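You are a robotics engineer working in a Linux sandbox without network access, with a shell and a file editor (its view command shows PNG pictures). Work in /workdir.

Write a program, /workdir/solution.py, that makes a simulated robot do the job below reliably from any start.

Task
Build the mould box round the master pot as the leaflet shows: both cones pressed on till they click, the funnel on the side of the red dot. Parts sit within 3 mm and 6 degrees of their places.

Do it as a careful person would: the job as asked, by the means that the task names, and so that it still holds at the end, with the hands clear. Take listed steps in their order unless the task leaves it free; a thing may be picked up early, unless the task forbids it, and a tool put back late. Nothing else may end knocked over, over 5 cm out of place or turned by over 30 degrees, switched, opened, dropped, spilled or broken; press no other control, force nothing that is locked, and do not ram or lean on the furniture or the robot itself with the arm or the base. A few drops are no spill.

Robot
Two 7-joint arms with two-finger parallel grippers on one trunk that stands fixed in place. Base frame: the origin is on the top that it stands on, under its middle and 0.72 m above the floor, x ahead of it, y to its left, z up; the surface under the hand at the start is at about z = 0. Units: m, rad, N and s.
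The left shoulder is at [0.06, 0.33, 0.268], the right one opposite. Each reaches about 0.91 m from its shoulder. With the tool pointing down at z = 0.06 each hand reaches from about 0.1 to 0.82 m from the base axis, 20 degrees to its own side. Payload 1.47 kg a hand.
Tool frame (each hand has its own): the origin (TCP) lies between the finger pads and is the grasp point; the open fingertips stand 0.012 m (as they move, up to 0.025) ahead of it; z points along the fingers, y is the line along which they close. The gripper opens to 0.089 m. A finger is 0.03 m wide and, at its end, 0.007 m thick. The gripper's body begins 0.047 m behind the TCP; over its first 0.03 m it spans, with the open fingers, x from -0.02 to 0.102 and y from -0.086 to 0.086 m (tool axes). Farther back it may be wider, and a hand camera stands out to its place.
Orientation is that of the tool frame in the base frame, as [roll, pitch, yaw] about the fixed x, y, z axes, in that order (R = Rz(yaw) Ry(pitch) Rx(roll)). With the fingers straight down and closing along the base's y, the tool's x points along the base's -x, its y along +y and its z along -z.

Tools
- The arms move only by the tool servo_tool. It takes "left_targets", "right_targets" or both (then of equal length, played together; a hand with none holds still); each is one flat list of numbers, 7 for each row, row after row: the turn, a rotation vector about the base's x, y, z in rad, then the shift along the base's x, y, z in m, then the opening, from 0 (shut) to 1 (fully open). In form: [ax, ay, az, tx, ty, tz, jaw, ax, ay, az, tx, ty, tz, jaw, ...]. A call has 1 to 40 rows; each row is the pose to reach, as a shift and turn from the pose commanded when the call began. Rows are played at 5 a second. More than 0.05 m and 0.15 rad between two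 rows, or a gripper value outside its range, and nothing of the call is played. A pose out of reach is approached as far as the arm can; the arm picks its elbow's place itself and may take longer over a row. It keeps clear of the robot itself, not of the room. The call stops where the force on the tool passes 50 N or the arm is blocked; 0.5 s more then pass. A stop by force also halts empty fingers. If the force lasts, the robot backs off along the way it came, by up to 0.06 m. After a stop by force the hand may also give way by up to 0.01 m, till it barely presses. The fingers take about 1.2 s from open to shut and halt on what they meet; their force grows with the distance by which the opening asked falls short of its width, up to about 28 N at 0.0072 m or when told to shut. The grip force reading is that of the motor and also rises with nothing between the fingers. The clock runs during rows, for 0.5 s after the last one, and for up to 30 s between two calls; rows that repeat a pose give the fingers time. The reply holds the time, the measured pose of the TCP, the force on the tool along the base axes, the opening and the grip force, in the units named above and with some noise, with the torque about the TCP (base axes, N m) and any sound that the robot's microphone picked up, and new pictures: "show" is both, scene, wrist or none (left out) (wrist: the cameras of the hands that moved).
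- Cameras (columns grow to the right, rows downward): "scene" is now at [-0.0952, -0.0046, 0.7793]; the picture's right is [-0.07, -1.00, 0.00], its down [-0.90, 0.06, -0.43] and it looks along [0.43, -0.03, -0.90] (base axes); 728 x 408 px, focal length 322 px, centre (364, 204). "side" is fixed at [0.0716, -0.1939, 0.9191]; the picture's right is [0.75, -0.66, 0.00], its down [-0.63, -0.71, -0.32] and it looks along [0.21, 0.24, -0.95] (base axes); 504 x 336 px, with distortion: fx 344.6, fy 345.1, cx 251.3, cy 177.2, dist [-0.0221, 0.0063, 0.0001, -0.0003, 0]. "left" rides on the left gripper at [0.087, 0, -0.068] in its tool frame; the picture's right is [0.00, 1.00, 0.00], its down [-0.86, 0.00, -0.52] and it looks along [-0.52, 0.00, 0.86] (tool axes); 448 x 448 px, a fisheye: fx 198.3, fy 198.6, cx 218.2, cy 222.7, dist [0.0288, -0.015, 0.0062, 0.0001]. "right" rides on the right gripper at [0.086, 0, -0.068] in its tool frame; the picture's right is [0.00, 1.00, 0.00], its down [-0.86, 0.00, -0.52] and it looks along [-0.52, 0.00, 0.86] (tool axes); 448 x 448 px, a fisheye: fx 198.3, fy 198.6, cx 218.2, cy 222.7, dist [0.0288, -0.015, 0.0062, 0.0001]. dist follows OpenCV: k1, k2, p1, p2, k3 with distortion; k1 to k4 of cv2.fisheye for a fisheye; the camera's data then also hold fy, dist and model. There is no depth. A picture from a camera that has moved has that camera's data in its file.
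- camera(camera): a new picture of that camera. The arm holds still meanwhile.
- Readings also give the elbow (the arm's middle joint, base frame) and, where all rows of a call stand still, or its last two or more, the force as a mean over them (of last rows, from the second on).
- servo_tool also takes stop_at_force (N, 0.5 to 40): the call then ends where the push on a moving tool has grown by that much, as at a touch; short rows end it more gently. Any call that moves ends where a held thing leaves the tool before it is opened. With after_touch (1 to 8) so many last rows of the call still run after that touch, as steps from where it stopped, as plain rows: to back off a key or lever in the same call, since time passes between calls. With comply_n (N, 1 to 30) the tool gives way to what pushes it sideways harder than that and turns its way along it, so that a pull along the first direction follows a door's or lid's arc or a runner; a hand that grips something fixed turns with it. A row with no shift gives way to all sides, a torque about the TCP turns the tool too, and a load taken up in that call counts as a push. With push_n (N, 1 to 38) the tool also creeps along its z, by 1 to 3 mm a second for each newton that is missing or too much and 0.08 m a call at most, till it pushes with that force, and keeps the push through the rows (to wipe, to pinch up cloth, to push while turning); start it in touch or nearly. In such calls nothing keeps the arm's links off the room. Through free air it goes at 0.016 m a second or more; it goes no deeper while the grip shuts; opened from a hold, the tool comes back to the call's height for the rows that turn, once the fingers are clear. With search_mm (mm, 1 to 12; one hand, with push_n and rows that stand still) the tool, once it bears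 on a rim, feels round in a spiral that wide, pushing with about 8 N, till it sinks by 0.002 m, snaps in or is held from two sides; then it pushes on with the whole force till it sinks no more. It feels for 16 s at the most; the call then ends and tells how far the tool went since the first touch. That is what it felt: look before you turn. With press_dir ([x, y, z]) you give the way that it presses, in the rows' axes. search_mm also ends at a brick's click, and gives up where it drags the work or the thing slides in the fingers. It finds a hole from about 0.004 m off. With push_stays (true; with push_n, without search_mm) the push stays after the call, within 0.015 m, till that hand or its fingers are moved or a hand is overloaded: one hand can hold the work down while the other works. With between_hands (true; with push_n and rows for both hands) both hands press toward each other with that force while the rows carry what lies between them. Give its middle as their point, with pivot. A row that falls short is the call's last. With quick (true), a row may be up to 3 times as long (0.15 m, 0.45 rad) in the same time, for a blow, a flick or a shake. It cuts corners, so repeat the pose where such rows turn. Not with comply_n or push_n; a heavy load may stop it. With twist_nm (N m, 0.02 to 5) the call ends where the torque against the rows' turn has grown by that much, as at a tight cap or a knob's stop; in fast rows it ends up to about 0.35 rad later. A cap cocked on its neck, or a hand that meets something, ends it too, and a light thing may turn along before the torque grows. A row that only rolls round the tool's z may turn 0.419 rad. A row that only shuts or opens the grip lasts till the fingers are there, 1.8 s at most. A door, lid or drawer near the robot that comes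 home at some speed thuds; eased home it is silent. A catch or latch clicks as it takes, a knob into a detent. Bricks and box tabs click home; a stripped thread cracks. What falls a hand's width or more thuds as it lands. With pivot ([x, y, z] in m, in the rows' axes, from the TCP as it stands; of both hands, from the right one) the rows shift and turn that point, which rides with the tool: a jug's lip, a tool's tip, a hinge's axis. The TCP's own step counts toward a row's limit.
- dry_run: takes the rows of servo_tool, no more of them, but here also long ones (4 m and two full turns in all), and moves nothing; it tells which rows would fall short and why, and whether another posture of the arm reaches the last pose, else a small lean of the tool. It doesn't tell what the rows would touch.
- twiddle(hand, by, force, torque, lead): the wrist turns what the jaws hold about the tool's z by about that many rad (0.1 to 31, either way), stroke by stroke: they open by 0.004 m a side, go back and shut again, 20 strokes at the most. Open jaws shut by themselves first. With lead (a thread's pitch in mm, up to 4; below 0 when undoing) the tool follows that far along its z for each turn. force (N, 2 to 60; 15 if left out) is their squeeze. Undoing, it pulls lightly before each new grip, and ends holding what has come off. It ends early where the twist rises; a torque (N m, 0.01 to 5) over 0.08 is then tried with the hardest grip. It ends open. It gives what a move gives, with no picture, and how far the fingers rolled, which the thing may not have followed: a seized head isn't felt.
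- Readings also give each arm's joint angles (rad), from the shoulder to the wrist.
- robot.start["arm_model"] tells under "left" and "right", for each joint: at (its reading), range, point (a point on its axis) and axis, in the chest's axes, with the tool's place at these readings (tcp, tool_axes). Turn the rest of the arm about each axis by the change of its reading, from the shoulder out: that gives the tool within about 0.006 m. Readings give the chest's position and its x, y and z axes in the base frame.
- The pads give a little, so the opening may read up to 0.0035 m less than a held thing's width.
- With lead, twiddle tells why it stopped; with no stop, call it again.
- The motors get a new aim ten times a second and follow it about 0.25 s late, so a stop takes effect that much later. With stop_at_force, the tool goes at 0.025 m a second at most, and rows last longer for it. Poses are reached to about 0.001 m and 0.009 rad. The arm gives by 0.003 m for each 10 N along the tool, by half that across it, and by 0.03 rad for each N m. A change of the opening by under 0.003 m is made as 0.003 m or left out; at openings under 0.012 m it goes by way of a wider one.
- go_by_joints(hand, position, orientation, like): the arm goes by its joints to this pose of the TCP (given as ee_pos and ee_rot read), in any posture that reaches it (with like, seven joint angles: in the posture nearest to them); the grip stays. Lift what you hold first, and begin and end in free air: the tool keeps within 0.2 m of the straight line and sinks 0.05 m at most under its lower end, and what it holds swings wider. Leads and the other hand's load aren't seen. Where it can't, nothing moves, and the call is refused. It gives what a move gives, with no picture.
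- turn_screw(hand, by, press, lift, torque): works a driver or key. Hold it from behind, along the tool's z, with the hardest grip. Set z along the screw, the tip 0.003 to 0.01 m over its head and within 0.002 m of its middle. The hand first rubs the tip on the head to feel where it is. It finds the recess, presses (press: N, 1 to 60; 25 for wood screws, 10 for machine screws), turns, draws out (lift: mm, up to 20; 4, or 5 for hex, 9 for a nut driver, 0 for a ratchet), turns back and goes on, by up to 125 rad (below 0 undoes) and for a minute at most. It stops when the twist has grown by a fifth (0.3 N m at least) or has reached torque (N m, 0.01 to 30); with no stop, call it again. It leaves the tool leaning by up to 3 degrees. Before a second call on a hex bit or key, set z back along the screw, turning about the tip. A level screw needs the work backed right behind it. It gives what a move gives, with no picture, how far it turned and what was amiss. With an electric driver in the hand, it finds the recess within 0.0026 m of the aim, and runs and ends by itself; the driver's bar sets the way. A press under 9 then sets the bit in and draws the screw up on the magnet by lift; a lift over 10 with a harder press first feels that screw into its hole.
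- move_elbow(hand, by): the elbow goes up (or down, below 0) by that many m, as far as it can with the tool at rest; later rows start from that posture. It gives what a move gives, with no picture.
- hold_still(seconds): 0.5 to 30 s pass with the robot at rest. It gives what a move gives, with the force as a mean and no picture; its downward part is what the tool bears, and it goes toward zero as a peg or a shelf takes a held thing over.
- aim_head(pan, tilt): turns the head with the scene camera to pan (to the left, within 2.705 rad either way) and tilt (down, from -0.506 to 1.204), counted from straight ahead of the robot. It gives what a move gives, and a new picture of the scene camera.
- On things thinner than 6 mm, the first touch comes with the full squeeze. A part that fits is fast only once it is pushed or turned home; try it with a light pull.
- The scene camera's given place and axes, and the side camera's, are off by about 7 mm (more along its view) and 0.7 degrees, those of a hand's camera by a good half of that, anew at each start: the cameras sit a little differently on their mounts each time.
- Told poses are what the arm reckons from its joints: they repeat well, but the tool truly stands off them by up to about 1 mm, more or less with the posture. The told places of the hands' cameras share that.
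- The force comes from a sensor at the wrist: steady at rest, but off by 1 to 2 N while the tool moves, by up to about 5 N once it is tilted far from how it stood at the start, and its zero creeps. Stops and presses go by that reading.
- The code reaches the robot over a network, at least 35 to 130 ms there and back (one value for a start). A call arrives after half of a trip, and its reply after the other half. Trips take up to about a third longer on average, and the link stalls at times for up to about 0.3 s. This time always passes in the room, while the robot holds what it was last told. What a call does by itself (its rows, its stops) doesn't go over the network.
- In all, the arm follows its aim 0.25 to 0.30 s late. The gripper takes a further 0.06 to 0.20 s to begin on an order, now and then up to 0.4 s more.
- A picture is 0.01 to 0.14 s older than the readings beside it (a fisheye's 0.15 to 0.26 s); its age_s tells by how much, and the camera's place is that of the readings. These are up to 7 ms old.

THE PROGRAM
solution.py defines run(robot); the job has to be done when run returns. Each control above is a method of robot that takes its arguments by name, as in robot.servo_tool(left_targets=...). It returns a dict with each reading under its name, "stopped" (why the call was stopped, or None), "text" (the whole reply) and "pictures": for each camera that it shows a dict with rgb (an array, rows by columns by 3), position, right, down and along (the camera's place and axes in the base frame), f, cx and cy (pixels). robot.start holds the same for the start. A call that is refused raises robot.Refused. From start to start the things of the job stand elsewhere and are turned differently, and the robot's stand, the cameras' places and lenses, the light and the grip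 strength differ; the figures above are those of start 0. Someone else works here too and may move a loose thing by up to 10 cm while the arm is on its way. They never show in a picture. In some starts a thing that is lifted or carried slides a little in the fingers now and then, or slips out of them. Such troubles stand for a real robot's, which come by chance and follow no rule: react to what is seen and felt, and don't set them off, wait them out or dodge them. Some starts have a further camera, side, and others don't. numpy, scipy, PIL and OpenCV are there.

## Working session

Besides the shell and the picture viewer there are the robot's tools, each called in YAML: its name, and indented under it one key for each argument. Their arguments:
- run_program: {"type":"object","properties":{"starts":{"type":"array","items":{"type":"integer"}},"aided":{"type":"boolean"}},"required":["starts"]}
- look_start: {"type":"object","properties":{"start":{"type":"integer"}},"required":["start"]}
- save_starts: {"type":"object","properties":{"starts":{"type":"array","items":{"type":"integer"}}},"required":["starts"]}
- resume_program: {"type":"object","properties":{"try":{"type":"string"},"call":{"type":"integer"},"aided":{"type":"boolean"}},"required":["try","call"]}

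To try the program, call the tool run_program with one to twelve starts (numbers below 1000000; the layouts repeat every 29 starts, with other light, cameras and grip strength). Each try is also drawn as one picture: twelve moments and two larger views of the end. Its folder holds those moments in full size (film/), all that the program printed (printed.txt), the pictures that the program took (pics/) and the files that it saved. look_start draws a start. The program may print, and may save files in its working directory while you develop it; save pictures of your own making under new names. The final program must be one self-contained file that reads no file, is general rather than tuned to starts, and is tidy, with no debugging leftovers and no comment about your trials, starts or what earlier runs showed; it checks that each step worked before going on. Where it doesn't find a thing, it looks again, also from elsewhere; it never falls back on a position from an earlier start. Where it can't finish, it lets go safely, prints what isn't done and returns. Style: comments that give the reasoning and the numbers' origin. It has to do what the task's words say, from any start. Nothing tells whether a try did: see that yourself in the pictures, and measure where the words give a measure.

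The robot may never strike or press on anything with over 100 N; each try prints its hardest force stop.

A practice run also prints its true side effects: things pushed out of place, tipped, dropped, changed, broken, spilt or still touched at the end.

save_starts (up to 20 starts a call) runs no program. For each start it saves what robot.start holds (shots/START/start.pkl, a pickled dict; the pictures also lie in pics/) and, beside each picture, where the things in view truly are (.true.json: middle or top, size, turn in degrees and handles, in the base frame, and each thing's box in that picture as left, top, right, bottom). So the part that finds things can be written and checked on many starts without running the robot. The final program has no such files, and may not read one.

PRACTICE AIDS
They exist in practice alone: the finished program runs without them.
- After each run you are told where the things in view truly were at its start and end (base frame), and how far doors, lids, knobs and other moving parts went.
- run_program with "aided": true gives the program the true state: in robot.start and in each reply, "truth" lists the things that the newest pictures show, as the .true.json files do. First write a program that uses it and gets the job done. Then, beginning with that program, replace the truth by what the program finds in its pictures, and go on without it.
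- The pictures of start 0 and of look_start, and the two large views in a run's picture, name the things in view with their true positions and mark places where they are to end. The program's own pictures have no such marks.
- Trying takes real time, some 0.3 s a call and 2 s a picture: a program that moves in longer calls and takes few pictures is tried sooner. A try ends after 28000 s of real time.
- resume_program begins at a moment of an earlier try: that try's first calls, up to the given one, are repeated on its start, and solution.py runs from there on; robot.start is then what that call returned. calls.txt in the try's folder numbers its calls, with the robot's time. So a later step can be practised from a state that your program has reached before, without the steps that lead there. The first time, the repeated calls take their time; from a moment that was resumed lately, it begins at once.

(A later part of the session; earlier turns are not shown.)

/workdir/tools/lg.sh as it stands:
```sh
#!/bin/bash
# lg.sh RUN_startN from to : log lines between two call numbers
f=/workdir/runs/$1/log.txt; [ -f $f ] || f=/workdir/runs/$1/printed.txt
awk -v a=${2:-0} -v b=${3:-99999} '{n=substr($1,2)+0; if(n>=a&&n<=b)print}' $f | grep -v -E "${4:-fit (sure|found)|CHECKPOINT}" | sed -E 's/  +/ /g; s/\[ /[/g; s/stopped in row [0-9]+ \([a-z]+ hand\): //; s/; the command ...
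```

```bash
            # The gripper can't get level so near the plate.  Set down on the boss and leaning
            # by about 20 degrees, the cone rights itself.
            top = self.bench.plate @ spot(z=BOSS_TOP)
            goals = [top @ resting(CONE, lean, heading) for heading in HEADINGS for lean in (16, 20, 24)]
            arm = self.take(thing, goals)
            if arm:
                return self.put_down(arm, goals)
        else:
            arm = self.take(thing, goals)
            if arm:
                return arm
        usual = shape is CONE or shape not in WALLS and min(abs(lean - rest) for rest in RESTS[shape]) < 25
        giver = None if usual else self.take(thing, [], anyhow=True)
        if giver:
            return self.hand_over(giver, goals)
        if not self.move_aside(thing):
            thing.grade = GLIMPSED
            raise Trouble("no way to take it was found")
        return None

    def advance(self, number):
        """Do the next thing that a step needs, as things are now."""
        bench, step = self.bench, STEPS[number]
        goals = [bench.plate @ seat for seat in step.seats]

        def is_home():
            return (any(is_at(step.shape, thing.pose, goal) for goal in goals)
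                    and (step.shape is not CONE or self.link.clicked))

        thing = self.examine(self.locate(step.shape), goals[:2])
        arm = None if is_home() else self.fetch(thing, goals)
        if arm:
            seat = self.insert(arm, goals, step.entry)
            if step.shape is CONE:
                self.press_home(arm)
            thing = self.leave_in(arm, seat)
        if thing in bench.loose and thing.grade == SURE and is_home():
            bench.loose.remove(thing)
            bench.built[number] = step.shape, step.seats[0]
            self.link.clicked = False

    def recover(self, shape):
        """Empty the hands, lift them clear, and look at what has happened."""
        bench = self.bench
        bench.tumbled.add(shape)
        for arm in sorted(self.arms, key=lambda arm: bool(arm.load)):
            load, arm.load = arm.load, None
            if load and arm.opening > 3 * MM:
                arm.load = load._replace(width=arm.opening)
                self.set_aside(arm)
            elif load:
                below = arm.pose[:3, 3] * (1, 1, 0)
                bench.loose.append(Loose(shape, shifted(resting(shape, RESTS[shape][0], 0), below)))
                arm.feel(backed(arm.pose, max(0.02, 0.16 - arm.pose[2, 3])), 8, 5 * MM)
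                self.look(arm)
            elif apart(arm.pose, arm.park)[0] > 0.02:
                arm.feel(backed(arm.pose, np.clip(0.14 - arm.pose[2, 3], 0, HOVER)), 8, 5 * MM)
                self.look(arm)

    def set_aside(self, arm):
        """Put the load away: a wall into the rack, anything else on the table."""
        shape, held, _ = arm.load
        arm.feel(backed(arm.pose, 0.04), 15, 5 * MM)
        slots = [pose for slot in self.bench.free_slots(shape) for pose in either_way(slot)]
        try:
            self.leave_in(arm, self.insert(arm, slots, 12 * MM))
        except Trouble:
            if arm.load:
                self.put_down(arm, self.free_spot(shape, arm.pose @ held))

    def build(self):
        for number, step in enumerate(STEPS):
            trace("=====", step.name)  #DBG
            self.failed, self.mirages, problem = [], [], None
            for _ in range(MOVES_A_STEP):
                if number in self.bench.built:
                    break
                try:
                    if any(arm.load for arm in self.arms):
                        self.recover(step.shape)
                    self.advance(number)
                except Trouble as trouble:
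                    problem = trouble
                    trace("TROUBLE", trouble)  #DBG
                    with contextlib.suppress(Trouble):
                        self.recover(step.shape)
            if number not in self.bench.built:
                raise Trouble(f"{step.name}: {problem}")
            self.bench.tumbled.discard(step.shape)
            checkpoint(self, f"built{number + 1}")  #DBG
        for arm in self.arms:
            self.park(arm)
E
python - <<'E'
p='/workdir/src/a_geometry.py'; s=open(p).read()
s=s.replace("import itertools\n","import contextlib\nimport itertools\n")
open(p,'w').write(s)
p='/workdir/src/z_debug.py'; s=open(p).read()
s=s.replace('''    print(f"[{DEV['calls']} {link.readings['time_s'] if link else 0:.0f}s]", *words, flush=True)
''','''    with open("log.txt", "a") as file:
        print(f"[{DEV['calls']} {link.readings['time_s'] if link else 0:.0f}s]", *words, file=file)
''')
s=s.replace('''    return f"{np.round(pose[:3, 3] * 1000, 1)} yaw''','''    if abs(pose[2, 1]) >= 0.3:
        return f"{np.round(pose[:3, 3] * 1000).astype(int)} x{np.round(pose[:3, 0], 2)} z{np.round(pose[:3, 2], 2)}"
    return f"{np.round(pose[:3, 3] * 1000, 1)} yaw''')
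s=s.replace('''        if thing.shape in (LONG_WALL, SHORT_WALL) and not lies(thing.pose):
            continue''','''        if thing.shape in WALLS and thing.grade == SURE and lean_of(thing.pose) < 0.05:
            continue''')
s=s.replace("opening=arm.opening, load=arm.load, plate=arm.plate))","opening=arm.opening, load=arm.load and tuple(arm.load)))")
s=s.replace('''arms=[{k: v for k, v in vars(arm).items() if k != "link"} for arm in builder.arms]''','''arms=[{k: v for k, v in vars(arm).items() if k not in ("link", "load")} for arm in builder.arms]''')
s=s.replace('''        except Exception:
            print(''.join(traceback.format_exc().splitlines(True)[-7:]))''','''            print(f"finished, real {time.time() - DEV['t0']:.0f}s")
        except Exception:
            trace("CRASH", traceback.format_exc())
            print(''.join(traceback.format_exc().splitlines(True)[-4:]))''')
s=s.replace('''    things = fit.layout(fit.x)
    for view''','''    things = fit.layout(fit.x)
    if name in ("sure", "plate"):
        return
    for view''')
open(p,'w').write(s)
E
cat > tools/sm.sh <<'E'
#!/bin/bash
# sm.sh RUN : one block per start with the notable events
cd /workdir/runs
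for d in $(ls -d $1_start* | sort -t t -k3 -n); do
 echo "## $d: $(grep -c 'CHECKPOINT built' $d/log.txt) built, $(tail -1 $d/log.txt | cut -d']' -f1)] dry-fails $(grep -c 'dry:' $d/log.txt) depth-tries $(grep -c DEPTH $d/log.txt)"
 awk '/=====/{step=$0; sub(/.*===== (the )?/,"",step)} /TROUBLE|CRASH|SLID|no plan|meeting|tumbled:|unwind|pop|thud/{print "   " step ": " $0}' $d/log.txt | sed -E 's/  +/ /g; s/\[ /[/g' | cut -c1-${W:-130} | head -${N:-8}
done
E
chmod +x tools/sm.sh; ./build.sh exp/full.py && python -c "
import solution as S, numpy as np
g=list(S.grasps(S.CONE,S.resting(S.CONE,95,0.3),0)); print(len(g),[S.show(x.tool) for x in g[:12:2]])
g=list(S.grasps(S.LONG_WALL,S.spot(.3,.2,.004),0.016)); print(len(g),[S.show(x.tool) for x in g[:8:2]])
g=list(S.grasps(S.CONE,S.resting(S.CONE,95,0.3),0,True)); print(len(g))
flat=S.frame((0,0,.003),(np.pi/2,0,0))
import time
for sh in S.WALLS:
  g=list(S.grasps(sh,flat,0,True)); t=time.time(); print(len(g),[(S.show(x.tool),len(list(S.takeovers(sh,S.inverse(flat)@x.tool,x.width)))) for x in g[:8:2]],time.time()-t)
"
```

```text
12 ['[-11  -3  27] h-163 t-5', '[-10  -3  26] h-163 t0', '[-8 -2 27] h-163 t5', '[11  3 27] h17 t-5', '[10  3 26] h17 t0', '[ 8  2 27] h17 t5']
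80 ['[300 200  86] h-180 t-0', '[304 200  86] h-180 t20', '[297 200  86] h-180 t-15', '[308 200  84] h-180 t40']
624
32 [('[ 20 -42  15] h0 t0', 9), ('[ 11 -42  15] h0 t0', 5), ('[ 29 -42  15] h0 t0', 13), ('[ 13 -42  19] h0 t-15', 5)] 0.34773755073547363
32 [('[ 28 -42  15] h0 t0', 10), ('[ 19 -42  15] h0 t0', 5), ('[ 37 -42  15] h0 t0', 16), ('[ 21 -42  19] h0 t-15', 5)] 0.3686513900756836
```

run_program:
  starts: [1,2,3,4,5,6,8]
  aided: true

```text
start 1: the program ran to its end; ended at 573 s after 439 calls; force stops 0; side effects: none; picture: runs/018_start1/film.png
truly, at the start (base frame, m): master pot middle [0.324, 0.026, 0.024], turned 37.0 degrees; long wall middle [0.257, 0.415, 0.046], turned -90.0 degrees; short wall middle [0.367, 0.415, 0.046], turned -90.0 degrees; long wall middle [0.312, 0.415, 0.046], turned -90.0 degrees; short wall middle [0.422, 0.415, 0.046], turned -90.0 degrees; pouring bridge middle [0.177, -0.106, 0.012], turned -22.0 degrees; weight pin middle [0.163, 0.212, 0.01], turned -3.0 degrees; small funnel middle [0.081, 0.088, 0.021], turned 92.0 degrees; register cone middle [0.214, 0.202, 0.007], turned -71.0 degrees; register cone middle [0.212, 0.115, 0.007], turned 92.0 degrees; mould box leaflet middle [0.581, 0.218, 0.128], turned -95.0 degrees; votive mould middle [0.417, -0.34, 0.025], turned 90.0 degrees; sliding pin middle [0.327, -0.315, 0.016], turned -83.0 degrees
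truly, at the end (base frame, m): master pot middle [0.337, 0.2, 0.04], turned 49.0 degrees; long wall middle [0.293, 0.2, 0.046], turned 90.0 degrees; short wall middle [0.337, 0.147, 0.046], turned 0.0 degrees; long wall middle [0.381, 0.2, 0.046], turned -90.0 degrees; short wall middle [0.337, 0.253, 0.046], turned -180.0 degrees; pouring bridge middle [0.338, 0.2, 0.084], turned -90.0 degrees; weight pin middle [0.338, 0.2, 0.094], turned -5.0 degrees; small funnel middle [0.338, 0.164, 0.104], turned 174.0 degrees; register cone middle [0.364, 0.164, 0.026], turned -94.0 degrees; register cone middle [0.31, 0.236, 0.026], turned -48.0 degrees; spiral plate middle [0.296, -0.698, 0.013], turned -100.0 degrees; short wooden wick middle [0.422, -0.625, 0.043], turned -90.0 degrees; slotted bar middle [0.422, -0.735, 0.016], turned -90.0 degrees
finished, real 554s

start 2: the program ran to its end; ended at 483 s after 444 calls; force stops 0; side effects: none; picture: runs/018_start2/film.png
truly, at the start (base frame, m): master pot middle [0.425, -0.204, 0.024], turned -12.0 degrees; long wall middle [0.207, 0.265, 0.046], turned -90.0 degrees; short wall middle [0.317, 0.265, 0.046], turned -90.0 degrees; long wall middle [0.262, 0.265, 0.046], turned -90.0 degrees; short wall middle [0.372, 0.265, 0.046], turned -90.0 degrees; pouring bridge middle [0.142, -0.195, 0.012], turned -127.0 degrees; weight pin middle [0.396, -0.111, 0.01], turned 91.0 degrees; small funnel middle [0.183, 0.017, 0.021], turned -52.0 degrees; register cone middle [0.217, -0.074, 0.007], turned -37.0 degrees; register cone middle [0.147, 0.123, 0.007], turned -149.0 degrees; mould box leaflet middle [0.574, 0.092, 0.128], turned -87.0 degrees
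truly, at the end (base frame, m): master pot middle [0.287, 0.05, 0.04], turned 28.0 degrees; long wall middle [0.243, 0.05, 0.046], turned -90.0 degrees; short wall middle [0.287, -0.003, 0.046], turned -180.0 degrees; long wall middle [0.331, 0.05, 0.046], turned -90.0 degrees; short wall middle [0.287, 0.103, 0.046], turned 0.0 degrees; pouring bridge middle [0.142, -0.195, 0.012], turned -127.0 degrees; weight pin middle [0.396, -0.111, 0.01], turned 91.0 degrees; small funnel middle [0.183, 0.017, 0.021], turned -52.0 degrees; register cone middle [0.314, 0.014, 0.026], turned -56.0 degrees; register cone middle [0.26, 0.086, 0.026], turned -54.0 degrees; sliding pin middle [0.217, -0.52, 0.016], turned -95.0 degrees; sliding pin middle [0.217, -0.465, 0.016], turned -91.0 degrees; short wooden wick middle [0.372, -0.775, 0.043], turned -90.0 degrees; sliding pin middle [0.277, -0.52, 0.016], turned -87.0 degrees; spiral plate middle [0.246, -0.848, 0.013], turned -100.0 degrees; sliding pin middle [0.277, -0.465, 0.016], turned -83.0 degrees
    ~~~~~~~^^
  File "solution.py", line 1930, in build
    raise Trouble(f"{step.name}: {problem}")
<run_path>.Trouble: the bridge: the left arm has no clear way out

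start 3: the program ran to its end; ended at 654 s after 476 calls; force stops 0; side effects: none; picture: runs/018_start3/film.png
truly, at the start (base frame, m): master pot middle [0.153, 0.091, 0.024], turned -132.0 degrees; long wall middle [0.257, 0.315, 0.046], turned -90.0 degrees; short wall middle [0.367, 0.315, 0.046], turned -90.0 degrees; long wall middle [0.312, 0.315, 0.046], turned -90.0 degrees; short wall middle [0.422, 0.315, 0.046], turned -90.0 degrees; pouring bridge middle [0.443, -0.106, 0.012], turned 123.0 degrees; weight pin middle [0.186, -0.061, 0.01], turned -152.0 degrees; small funnel middle [0.112, -0.014, 0.021], turned 117.0 degrees; register cone middle [0.093, 0.171, 0.007], turned -88.0 degrees; register cone middle [0.362, -0.037, 0.007], turned -152.0 degrees; mould box leaflet middle [0.612, 0.038, 0.128], turned -92.0 degrees
truly, at the end (base frame, m): master pot middle [0.337, 0.099, 0.04], turned -103.0 degrees; long wall middle [0.293, 0.1, 0.046], turned -90.0 degrees; short wall middle [0.337, 0.047, 0.046], turned 0.0 degrees; long wall middle [0.381, 0.101, 0.046], turned -90.0 degrees; short wall middle [0.337, 0.153, 0.046], turned -180.0 degrees; pouring bridge middle [0.338, 0.1, 0.084], turned -90.0 degrees; weight pin middle [0.338, 0.099, 0.094], turned -159.0 degrees; small funnel middle [0.338, 0.064, 0.104], turned 30.0 degrees; register cone middle [0.31, 0.136, 0.026], turned 132.0 degrees; register cone middle [0.364, 0.064, 0.026], turned 115.0 degrees; spiral plate middle [0.296, -0.798, 0.013], turned -100.0 degrees; short wooden wick middle [0.422, -0.725, 0.043], turned -90.0 degrees; sliding pin middle [0.267, -0.47, 0.016], turned -95.0 degrees; sliding pin middle [0.327, -0.47, 0.016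], turned -87.0 degrees; slotted bar middle [0.422, -0.835, 0.016], turned -90.0 degrees; sliding pin middle [0.267, -0.415, 0.016], turned -91.0 degrees
finished, real 660s

start 4: the program ran to its end; ended at 1069 s after 1016 calls; force stops 0; side effects: none; picture: runs/018_start4/film.png
truly, at the start (base frame, m): master pot middle [0.45, -0.01, 0.024], turned 166.0 degrees; long wall middle [0.257, 0.265, 0.046], turned -90.0 degrees; short wall middle [0.367, 0.265, 0.046], turned -90.0 degrees; long wall middle [0.312, 0.265, 0.046], turned -90.0 degrees; short wall middle [0.422, 0.265, 0.046], turned -90.0 degrees; pouring bridge middle [0.357, -0.143, 0.012], turned 16.0 degrees; weight pin middle [0.115, -0.237, 0.01], turned -119.0 degrees; small funnel middle [0.087, -0.061, 0.021], turned 163.0 degrees; register cone middle [0.453, -0.134, 0.007], turned -30.0 degrees; register cone middle [0.493, -0.194, 0.007], turned 11.0 degrees; mould box leaflet middle [0.604, 0.153, 0.128], turned -91.0 degrees
truly, at the end (base frame, m): master pot middle [0.337, 0.05, 0.04], turned -169.0 degrees; long wall middle [0.293, 0.05, 0.046], turned -90.0 degrees; short wall middle [0.337, -0.003, 0.046], turned -180.0 degrees; long wall middle [0.381, 0.05, 0.046], turned -90.0 degrees; short wall middle [0.337, 0.103, 0.046], turned 0.0 degrees; pouring bridge middle [0.337, 0.05, 0.084], turned -90.0 degrees; weight pin middle [0.115, -0.237, 0.01], turned -119.0 degrees; small funnel middle [0.087, -0.061, 0.021], turned 163.0 degrees; register cone middle [0.364, 0.014, 0.026], turned -74.0 degrees; register cone middle [0.31, 0.086, 0.026], turned -59.0 degrees; sliding pin middle [0.267, -0.465, 0.016], turned -91.0 degrees; sliding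 pin middle [0.327, -0.465, 0.016], turned -83.0 degrees; sliding pin middle [0.267, -0.52, 0.016], turned -95.0 degrees; sliding pin middle [0.327, -0.52, 0.016], turned -87.0 degrees; votive mould middle [0.417, -0.49, 0.025], turned 90.0 degrees
    ~~~~~~~^^
  File "solution.py", line 1930, in build
    raise Trouble(f"{step.name}: {problem}")
<run_path>.Trouble: the weight pin: it could not be made out

start 5: the program ran to its end; ended at 931 s after 707 calls; force stops 0; side effects: none; picture: runs/018_start5/film.png
truly, at the start (base frame, m): master pot middle [0.285, -0.229, 0.024], turned 58.0 degrees; long wall middle [0.257, 0.165, 0.046], turned -90.0 degrees; short wall middle [0.367, 0.165, 0.046], turned -90.0 degrees; long wall middle [0.312, 0.165, 0.046], turned -90.0 degrees; short wall middle [0.422, 0.165, 0.046], turned -90.0 degrees; pouring bridge middle [0.433, -0.207, 0.012], turned -92.0 degrees; weight pin middle [0.396, -0.344, 0.01], turned -2.0 degrees; small funnel middle [0.141, -0.266, 0.021], turned 56.0 degrees; register cone middle [0.323, 0.063, 0.007], turned -20.0 degrees; register cone middle [0.572, -0.225, 0.007], turned 42.0 degrees; mould box leaflet middle [0.622, 0.045, 0.128], turned -88.0 degrees; votive mould middle [0.417, -0.59, 0.025], turned 90.0 degrees; sliding pin middle [0.327, -0.565, 0.016], turned -83.0 degrees; sliding pin middle [0.327, -0.62, 0.016], turned -87.0 degrees; sliding pin middle [0.267, -0.565, 0.016], turned -91.0 degrees; votive stand leaflet middle [0.621, -0.75, 0.128], turned -90.0 degrees
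truly, at the end (base frame, m): master pot middle [0.337, -0.049, 0.04], turned 74.0 degrees; long wall middle [0.293, -0.05, 0.046], turned -90.0 degrees; short wall middle [0.337, -0.103, 0.046], turned -180.0 degrees; long wall middle [0.381, -0.05, 0.046], turned -90.0 degrees; short wall middle [0.337, 0.003, 0.046], turned -180.0 degrees; pouring bridge middle [0.337, -0.05, 0.084], turned -90.0 degrees; weight pin middle [0.337, -0.05, 0.094], turned 7.0 degrees; small funnel middle [0.337, -0.087, 0.104], turned 7.0 degrees; register cone middle [0.364, -0.086, 0.026], turned 113.0 degrees; register cone middle [0.31, -0.014, 0.026], turned -57.0 degrees; sliding pin middle [0.267, -0.62, 0.016], turned -95.0 degrees; sliding pin middle [0.267, -0.565, 0.016], turned -91.0 degrees; sliding pin middle [0.327, -0.62, 0.016], turned -87.0 degrees; sliding pin middle [0.327, -0.565, 0.016], turned -83.0 degrees; votive lid middle [0.34, 0.77, 0.015], turned -70.0 degrees; votive candle middle [0.34, 0.87, 0.027], turned 90.0 degrees
finished, real 1042s

start 6: the program ran to its end; ended at 554 s after 443 calls; force stops 0; side effects: none; picture: runs/018_start6/film.png
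truly, at the start (base frame, m): master pot middle [0.182, -0.094, 0.024], turned -113.0 degrees; long wall middle [0.257, 0.315, 0.046], turned -90.0 degrees; short wall middle [0.367, 0.315, 0.046], turned -90.0 degrees; long wall middle [0.312, 0.315, 0.046], turned -90.0 degrees; short wall middle [0.422, 0.315, 0.046], turned -90.0 degrees; pouring bridge middle [0.36, -0.247, 0.012], turned -178.0 degrees; weight pin middle [0.218, 0.124, 0.01], turned 120.0 degrees; small funnel middle [0.485, 0.146, 0.021], turned -63.0 degrees; register cone middle [0.427, 0.096, 0.007], turned -25.0 degrees; register cone middle [0.456, 0.003, 0.007], turned 93.0 degrees; mould box leaflet middle [0.63, 0.182, 0.128], turned -88.0 degrees
truly, at the end (base frame, m): master pot middle [0.336, 0.101, 0.04], turned -126.0 degrees; long wall middle [0.293, 0.1, 0.046], turned -90.0 degrees; short wall middle [0.337, 0.047, 0.046], turned 0.0 degrees; long wall middle [0.381, 0.1, 0.046], turned -90.0 degrees; short wall middle [0.337, 0.153, 0.046], turned -180.0 degrees; pouring bridge middle [0.337, 0.099, 0.084], turned -90.0 degrees; weight pin middle [0.337, 0.099, 0.094], turned -144.0 degrees; small funnel middle [0.338, 0.063, 0.104], turned -50.0 degrees; register cone middle [0.31, 0.136, 0.026], turned -21.0 degrees; register cone middle [0.364, 0.064, 0.026], turned -61.0 degrees; spiral plate middle [0.296, -0.798, 0.013], turned -100.0 degrees; short wooden wick middle [0.422, -0.725, 0.043], turned -90.0 degrees; sliding pin middle [0.267, -0.47, 0.016], turned -95.0 degrees; sliding pin middle [0.327, -0.47, 0.016], turned -87.0 degrees; slotted bar middle [0.422, -0.835, 0.016], turned -90.0 degrees; sliding pin middle [0.267, -0.415, 0.016], turned -91.0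 degrees
finished, real 545s

start 8: the program ran to its end; ended at 968 s after 675 calls; force stops 0; side effects: none; picture: runs/018_start8/film.png
truly, at the start (base frame, m): master pot middle [0.144, 0.098, 0.024], turned -141.0 degrees; long wall middle [0.207, 0.315, 0.046], turned -90.0 degrees; short wall middle [0.317, 0.315, 0.046], turned -90.0 degrees; long wall middle [0.262, 0.315, 0.046], turned -90.0 degrees; short wall middle [0.372, 0.315, 0.046], turned -90.0 degrees; pouring bridge middle [0.376, -0.064, 0.012], turned 149.0 degrees; weight pin middle [0.424, -0.208, 0.01], turned 1.0 degrees; small funnel middle [0.319, -0.24, 0.021], turned -158.0 degrees; register cone middle [0.214, -0.11, 0.007], turned 69.0 degrees; register cone middle [0.15, 0.161, 0.007], turned -176.0 degrees; mould box leaflet middle [0.581, 0.072, 0.128], turned -91.0 degrees
truly, at the end (base frame, m): master pot middle [0.287, 0.099, 0.04], turned -158.0 degrees; long wall middle [0.243, 0.1, 0.046], turned -90.0 degrees; short wall middle [0.287, 0.047, 0.046], turned -180.0 degrees; long wall middle [0.331, 0.1, 0.046], turned -90.0 degrees; short wall middle [0.287, 0.153, 0.046], turned 0.0 degrees; pouring bridge middle [0.287, 0.1, 0.084], turned -90.0 degrees; weight pin middle [0.287, 0.099, 0.094], turned -144.0 degrees; small funnel middle [0.287, 0.064, 0.104], turned -152.0 degrees; register cone middle [0.26, 0.136, 0.026], turned -38.0 degrees; register cone middle [0.314, 0.064, 0.026], turned 132.0 degrees; spiral plate middle [0.246, -0.798, 0.013], turned -100.0 degrees; short wooden wick middle [0.372, -0.725, 0.043], turned -90.0 degrees; sliding pin middle [0.217, -0.47, 0.016], turned -95.0 degrees; sliding pin middle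 [0.277, -0.47, 0.016], turned -87.0 degrees; slotted bar middle [0.372, -0.835, 0.016], turned -90.0 degrees; sliding pin middle [0.217, -0.415, 0.016], turned -91.0 degrees
finished, real 970s
```

```bash
cd /workdir; tools/sm.sh 018
```

```text
## 018_start1: 10 built, [436 565s] dry-fails 1 depth-tries 15
 first cone: [77 126s] TROUBLE it slipped
 first cone: [97 148s] tumbled: [0.72 0.49] [345.3 190.7 27.4] yaw9.3 lean0.1
 first cone: [97 148s] fit tumbled: x [-0.4 0.1 1.4 -0.6 2.1 -0. ] swell -0.2 merit 0.81 n 142
 pot: [200 272s] fit SLID: x [0. 0.3 0. 2.2 14.7 -0.1 6.4] swell 0.2 merit 0.60 n 108
 first long wall: [232 315s] fit SLID: x [0.2 0.3 0. 4.2 -5.7 -2.5 10.4] swell -0.1 merit 0.69 n 130
 second short wall: [323 423s] fit SLID: x [0.4 0.5 0. 1.5 -13.7 1.8 4.8] swell -0.3 merit 0.79 n 98
## 018_start2: 7 built, ] dry-fails 82 depth-tries 9
 first cone: [66 117s] unwind right [-0.641 0.209 -0.703 1.517 -3.005 -1.47 3. ]
 second cone: [126 205s] unwind right [-2.831 0.935 2.211 2.012 -0.716 1.754 0.681]
 bridge: [331 441s] TROUBLE the left arm has no clear way out
 bridge: [341 444s] TROUBLE the left arm has no clear way out
 bridge: [351 448s] TROUBLE the left arm has no clear way out
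 bridge: [361 452s] TROUBLE the left arm has no clear way out
 bridge: [371 455s] TROUBLE the left arm has no clear way out
 bridge: [381 459s] TROUBLE the left arm has no clear way out
## 018_start3: 10 built, [474 647s] dry-fails 6 depth-tries 13
 first cone: [59 102s] TROUBLE the left arm did not get there (out of reach)
 first cone: [71 126s] unwind left [0.988 0.513 -2.423 2.061 0.325 1.485 -0.332]
 first cone: [89 155s] tumbled: [0.43 0.42 0.45 0.5 0.74 0.42 0.7 0.48] [320 -81 9] h75 t-85
 first cone: [89 155s] fit tumbled: x [-0.2 0.1 0.3 3.8 -0.9 -1.1] swell -0.4 merit 0.85 n 147
## 018_start4: 8 built, ] dry-fails 345 depth-tries 11
 first cone: [65 114s] unwind right [-0.241 0.394 -1.351 1.541 -2.751 -1.515 2.738]
 pot: [165 240s] TROUBLE it slipped
 pot: [185 263s] tumbled: [0.67 0. 0. 0.41] [459.9 23.8 -0.5] yaw-10.9 lean0.8
 pot: [185 263s] fit tumbled: x [-0.1 -0.2 -0.5 -12.1 6. -0. ] swell 0.2 merit 0.86 n 362
 weight pin: [420 517s] no plan: refused 0
 weight pin: [455 529s] no plan: refused 18
 weight pin: [455 529s] TROUBLE no way to take it was found
 weight pin: [503 557s] TROUBLE it could not be made out
## 018_start5: 10 built, [704 922s] dry-fails 79 depth-tries 11
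 first cone: [37 70s] no plan: refused 0
 first cone: [46 95s] TROUBLE the fingers touched something on the way to it
 first cone: [65 122s] tumbled: [0.44 0.45 0.77 0.42 0.41 0.74 0.73 0.43] [313 66 9] h160 t-85
 first cone: [65 122s] fit tumbled: x [0.2 0.1 1.3 -1.8 -4.4 -2.4] swell -0.3 merit 0.86 n 145
 first cone: [65 122s] no plan: refused 0
 second cone: [148 241s] no plan: refused 0
 first long wall: [265 393s] TROUBLE it is not as it was
 first long wall: [284 413s] tumbled: [0.72 0.61 0.16 0.17 0.2 0.2 0.18 0.2 ] [312.9 164.2 4.6] yaw-90.3 lean7.7
## 018_start6: 10 built, [440 546s] dry-fails 0 depth-tries 12
 first cone: [36 62s] no plan: refused 0
 weight pin: [353 428s] no plan: refused 0
## 018_start8: 10 built, [672 960s] dry-fails 2 depth-tries 27
 pot: [162 251s] unwind right [1.103 0.464 -2.501 2.063 0.278 1.47 -0.286]
 first long wall: [210 309s] fit SLID: x [-0.1 0.1 0. 2. -0.5 7.3 5.7] swell -0.0 merit 0.74 n 134
 bridge: [378 493s] TROUBLE it is not seen in its place
 bridge: [401 535s] tumbled: [0.15 0. 0. 0.21 0.17 0. 0. 0.13 0.18 0. 0. 0.19 0.17 0.16 0.16 0.12] [279.8 49.7 47.3] yaw89.3 lean5
 bridge: [401 535s] fit tumbled: x [2.1 -0.6 -2.6 -12.3 -108.7 30.4] swell -0.1 merit 0.21 n 160
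 bridge: [401 535s] no plan: refused 0
 bridge: [401 535s] no plan: refused 0
 bridge: [401 535s] no plan: refused 0
```

```bash
cd /workdir && W=220 tools/lg.sh 018_start2 305 345 | head -24; echo; W=200 tools/lg.sh 018_start2 37 130 "fit|CHECK|map" | head -30
```

```text
[305 416s] fit held: x [0.4 -0.4 -0.9 7.1 -4.3 -0.9 -0. ] swell -0.6 merit 0.76 n 121
[305 416s] fit plate: x [-0.5 0.3 -0.4 2.6 1.7 3.6] swell -0.1 merit 0.66 n 269
[309 426s] DEPTH SHORT_WALL 3 N [0. -0.1 1.7]
[314 430s] fit seated: x [-0.3 0.4 -0.6 -1.2 6.2 6.6] swell -0.1 merit 0.86 n 75
[314 430s] ===== the bridge
[315 430s] dry: left hand would fall short: row 19, 20 (row 19: the arm would meet the other arm; short by 0.014 m and 0.087 rad; another posture of the arm reaches t
[316 430s] dry: left hand would fall short: row 20, 21 (row 20: the arm would meet the other arm; short by 0.014 m and 0.052 rad; another posture of the arm reaches t
[317 430s] dry: left hand would fall short: row 15, 16 (row 15: the arm would meet the other arm; short by 0.009 m and 0.052 rad; another posture of the arm reaches t
[318 430s] dry: left hand would fall short: row 16, 17 (row 16: the arm would meet the other arm; short by 0.011 m and 0.035 rad; another posture of the arm reaches t
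[319 430s] dry: left hand would fall short: row 23, 24, 25 (row 23: the arm would meet the other arm; short by 0.004 m and 0.035 rad; another posture of the arm reach
[320 430s] dry: left hand would fall short: row 24, 25 (row 24: the arm would meet the other arm; short by 0.017 m and 0.105 rad; another posture of the arm reaches t
[324 435s] map PIN[396 -111] l90 y-0 g2 e[0 0 0] | HOLDER[262 -220] l0 y180 g1 | BRIDGE[142 -195] l0 y-127 g2 e[0 0 0] | FUNNEL[184 19] l0 y-1 g1 e[1 2 0] ; all: BFHP
[324 435s] 84 picks
[325 435s] dry: left hand would fall short: row 8, 9, 10, 11, 12, 13, 14, 15, 16, 17, 18, 19 (row 8: the arm would meet the other arm; short by 0.004 m and 0.087 rad;
[326 435s] dry: left hand would fall short: row 24, 25, 26, 27, 28, 29, 30, 31, 32, 33 (row 24: the arm would meet the other arm; short by 0.03 m and 0.122 rad; no cl
[327 435s] dry: left hand would fall short: row 19 (row 19: the arm would meet the other arm; short by 0.018 m and 0.0 rad; no clear posture reaches the last pose fro
[328 435s] dry: left hand would fall short: row 24, 25, 26, 27, 33 (row 24: the arm would meet the other arm; short by 0.019 m and 0.07 rad; no clear posture reaches 
[329 435s] dry: left hand would fall short: row 2, 3, 4, 5 (row 2: the arm would meet the other arm; short by 0.04 m and 0.0 rad; another posture of the arm reaches t
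[330 435s] dry: left hand would fall short: row 3, 4, 5, 6, 7, 8, 9 (row 3: the arm would meet the other arm; short by 0.04 m and 0.0 rad; another posture of the arm 
[331 441s] reply: None {'left hand out of reach, approached as far as the arm can': 'row 16 (row 16: the arm would meet the other arm; short by 0.004 m and 0.0 rad)'}
[331 441s] TROUBLE the left arm has no clear way out
[334 442s] map HOLDER[263 -220] l0 y0 g1 ; all: BFHP
[334 442s] 84 picks
[335 442s] dry: left hand would fall short: row 3, 4, 5, 6, 7, 8, 9, 10, 11, 12, 13, 14, 15, 16, 17, 18, 19, 20 (row 3: the arm would meet the other arm; short by 0.0

[37 68s] calibrated right 3 [287.1 49.2 0. ] yaw-90.1 lean0.0 [-5.2 1.1 -1.7 3.8 -3.2 4.3 -5.7 2.4 0.2] 0.86
[37 68s] rack [289.6 265. 0. ] yaw-89.9 lean0.0 0.73
[37 68s] ===== the first cone
[41 74s] 18 picks
[43 74s] plan right cost 6.5 pick [226 -82 27] h-37 t-5 open 31 place [298 39 56] h135 t66 refused 0
[53 89s] gripped 15.7 of 15; off [-0.5 -0.1 0.2] F [0.4 0.3 0.4]
[58 102s] reply: touch{'the right forearm leant on something, up to 10 N': ''}
[58 102s] put down True [0. -0.1 0. ]
[63 106s] 192 picks
[66 117s] unwind right [-0.641 0.209 -0.703 1.517 -3.005 -1.47 3. ]
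[69 121s] plan right cost 1.9 pick [292 44 57] h140 t-0 open 31 place [314 14 47] h135 t-0 refused 0
[80 141s] gripped 14.9 of 15; off [-0.1 -0.7 0.5] F [0.2 0.4 0.4]
[92 151s] DEPTH CONE 3 N [-0.2 -0.1 4.6]
[93 153s] reply: touch{'heard': 'snap'}
[93 153s] DEPTH CONE 10 N [0.5 -0.4 -0.8]
[98 157s] ===== the second cone
[102 162s] 24 picks
[104 162s] plan right cost 7.8 pick [138 116 27] h-148 t-5 open 31 place [298 39 56] h135 t66 refused 0
[114 180s] gripped 15.7 of 15; off [-0.6 0.6 0.3] F [0.3 0.7 0.1]
[118 190s] put down True [0.7 -0. -0.8]
[123 194s] 192 picks
[126 205s] unwind right [-2.831 0.935 2.211 2.012 -0.716 1.754 0.681]
[129 208s] plan right cost 1.7 pick [293 46 57] h140 t0 open 31 place [260 86 47] h135 t-0 refused 0
```

```bash
cd /workdir && W=210 tools/lg.sh 018_start4 410 510 "fit|CHECK" | awk '!/dry:/ || ++n%6==1' | head -30; echo;  W=200 tools/lg.sh 018_start3 37 72 "fit|CHECK" | head -16
```

```text
[410 504s] dry: right hand would fall short: row 29, 30, 31 (row 29: the arm would meet the robot's body; short by 0.019 m and 0.0 rad; another posture of the arm rea
[420 517s] map FUNNEL[86 -61] l0 y5 g1 e[-1 0 0] | PIN[115 -237] l90 y151 g2 e[0 0 0] ; all: FHP
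[420 517s] 0 picks
[420 517s] no plan: refused 0
[420 517s] 46 picks
[421 517s] dry: right hand would fall short: row 11 (row 11: the arm would meet the robot's body; short by 0.013 m and 0.0 rad; another posture of the arm reaches the
[430 529s] dry: right hand would fall short: row 22 (row 22: the arm would meet the robot's body; short by 0.009 m and 0.0 rad; another posture of the arm reaches the
[436 529s] dry: left hand would fall short: row 24, 25, 26, 27, 28 (row 24: the arm would meet the other arm; short by 0.066 m and 0.0 rad; another posture of the arm
[442 529s] dry: right hand would fall short: row 27 (row 27: the arm would meet the robot's body; short by 0.014 m and 0.0 rad; another posture of the arm reaches the
[448 529s] dry: left hand would fall short: row 19, 20, 21, 22, 23, 24 (row 19: the arm would meet the other arm; short by 0.018 m and 0.0 rad; another posture of the
[454 529s] dry: left hand would fall short: row 20, 21, 22, 23, 24, 25, 26, 27, 28 (row 20: the arm is stretched; short by 0.025 m and 0.087 rad; no clear posture rea
[455 529s] no plan: refused 18
[455 529s] TROUBLE no way to take it was found
[460 529s] dry: left hand would fall short: row 19, 20, 21, 22 (row 19: the arm would meet the other arm; short by 0.018 m and 0.0 rad; another posture of the arm rea
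[466 529s] dry: left hand would fall short: row 19, 20, 21, 22, 23 (row 19: the arm would meet the other arm; short by 0.052 m and 0.0 rad; no clear posture reaches t
[472 529s] dry: left hand would fall short: row 20, 21, 22 (row 20: the arm would meet the other arm; short by 0.055 m and 0.0 rad; another posture of the arm reaches
[478 529s] dry: left hand would fall short: row 18, 19, 20, 21, 22 (row 18: the arm would meet the other arm; short by 0.015 m and 0.0 rad; no clear posture reaches t
[484 529s] dry: left hand would fall short: row 19, 20, 21 (row 19: the arm would meet the other arm; short by 0.015 m and 0.0 rad; no clear posture reaches the last 
[490 529s] dry: left hand would fall short: row 19, 20, 21, 22 (row 19: the arm would meet the other arm; short by 0.051 m and 0.0 rad; no clear posture reaches the l
[500 552s] map FUNNEL[86 -60] l0 y2 g1 e[-1 1 0] | PIN[114 -237] l90 y151 g1 e[-1 0 0] ; all: FHP
[501 552s] dry: right hand would fall short: row 2 (row 2: the arm would meet the robot's body; short by 0.029 m and 0.0 rad; another posture of the arm reaches the l
[503 557s] reply: None {'right hand out of reach, approached as far as the arm can': "row 18 (row 18: the arm would meet the robot's body; short by 0.003 m and 0.0 rad)"}
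[503 557s] TROUBLE it could not be made out
[506 559s] map FUNNEL[87 -61] l0 y11 g1 e[0 0 0] | PIN[115 -237] l90 y152 g1 e[0 0 0] ; all: FHP

[40 65s] map FUNNEL[90 -4] l0 y176 g0 | CONE[92 173] l95 y157 g0 | CONE[362 -37] l95 y-151 g2 e[0 0 0] | HOLDER[320 -167] l0 y-177 g0 ; all: BCCFHPP
[40 65s] 24 picks
[44 74s] plan left cost 7.1 pick [352 -42 27] h-151 t-5 open 31 place [330 87 56] h60 t66 refused 0
[55 94s] gripped 15.6 of 15; off [0.3 -0.2 -0.1] F [-0.1 -0.4 0.9]
[59 102s] reply: None {'left hand out of reach, approached as far as the arm can': "row 1 (row 1: the arm would meet the robot's body; short by 0.004 m and 0.122 rad)"}
[59 102s] TROUBLE the left arm did not get there (out of reach)
[63 113s] put down True [-0.2 0.1 -0.8]
[68 117s] map POT[148 95] l0 y0 g1 e[-5 4 0] | FUNNEL[106 -13] l0 y11 g1 e[-6 1 0] | CONE[317 -90] l95 y-106 g1 e[0 0 0] | PIN[183 -61] l90 y116 g1 e[-3 0 0] | HOLDER[312 -169] l0 y-180 g1 ; all: BCCF
[71 126s] unwind left [0.988 0.513 -2.423 2.061 0.325 1.485 -0.332]
```

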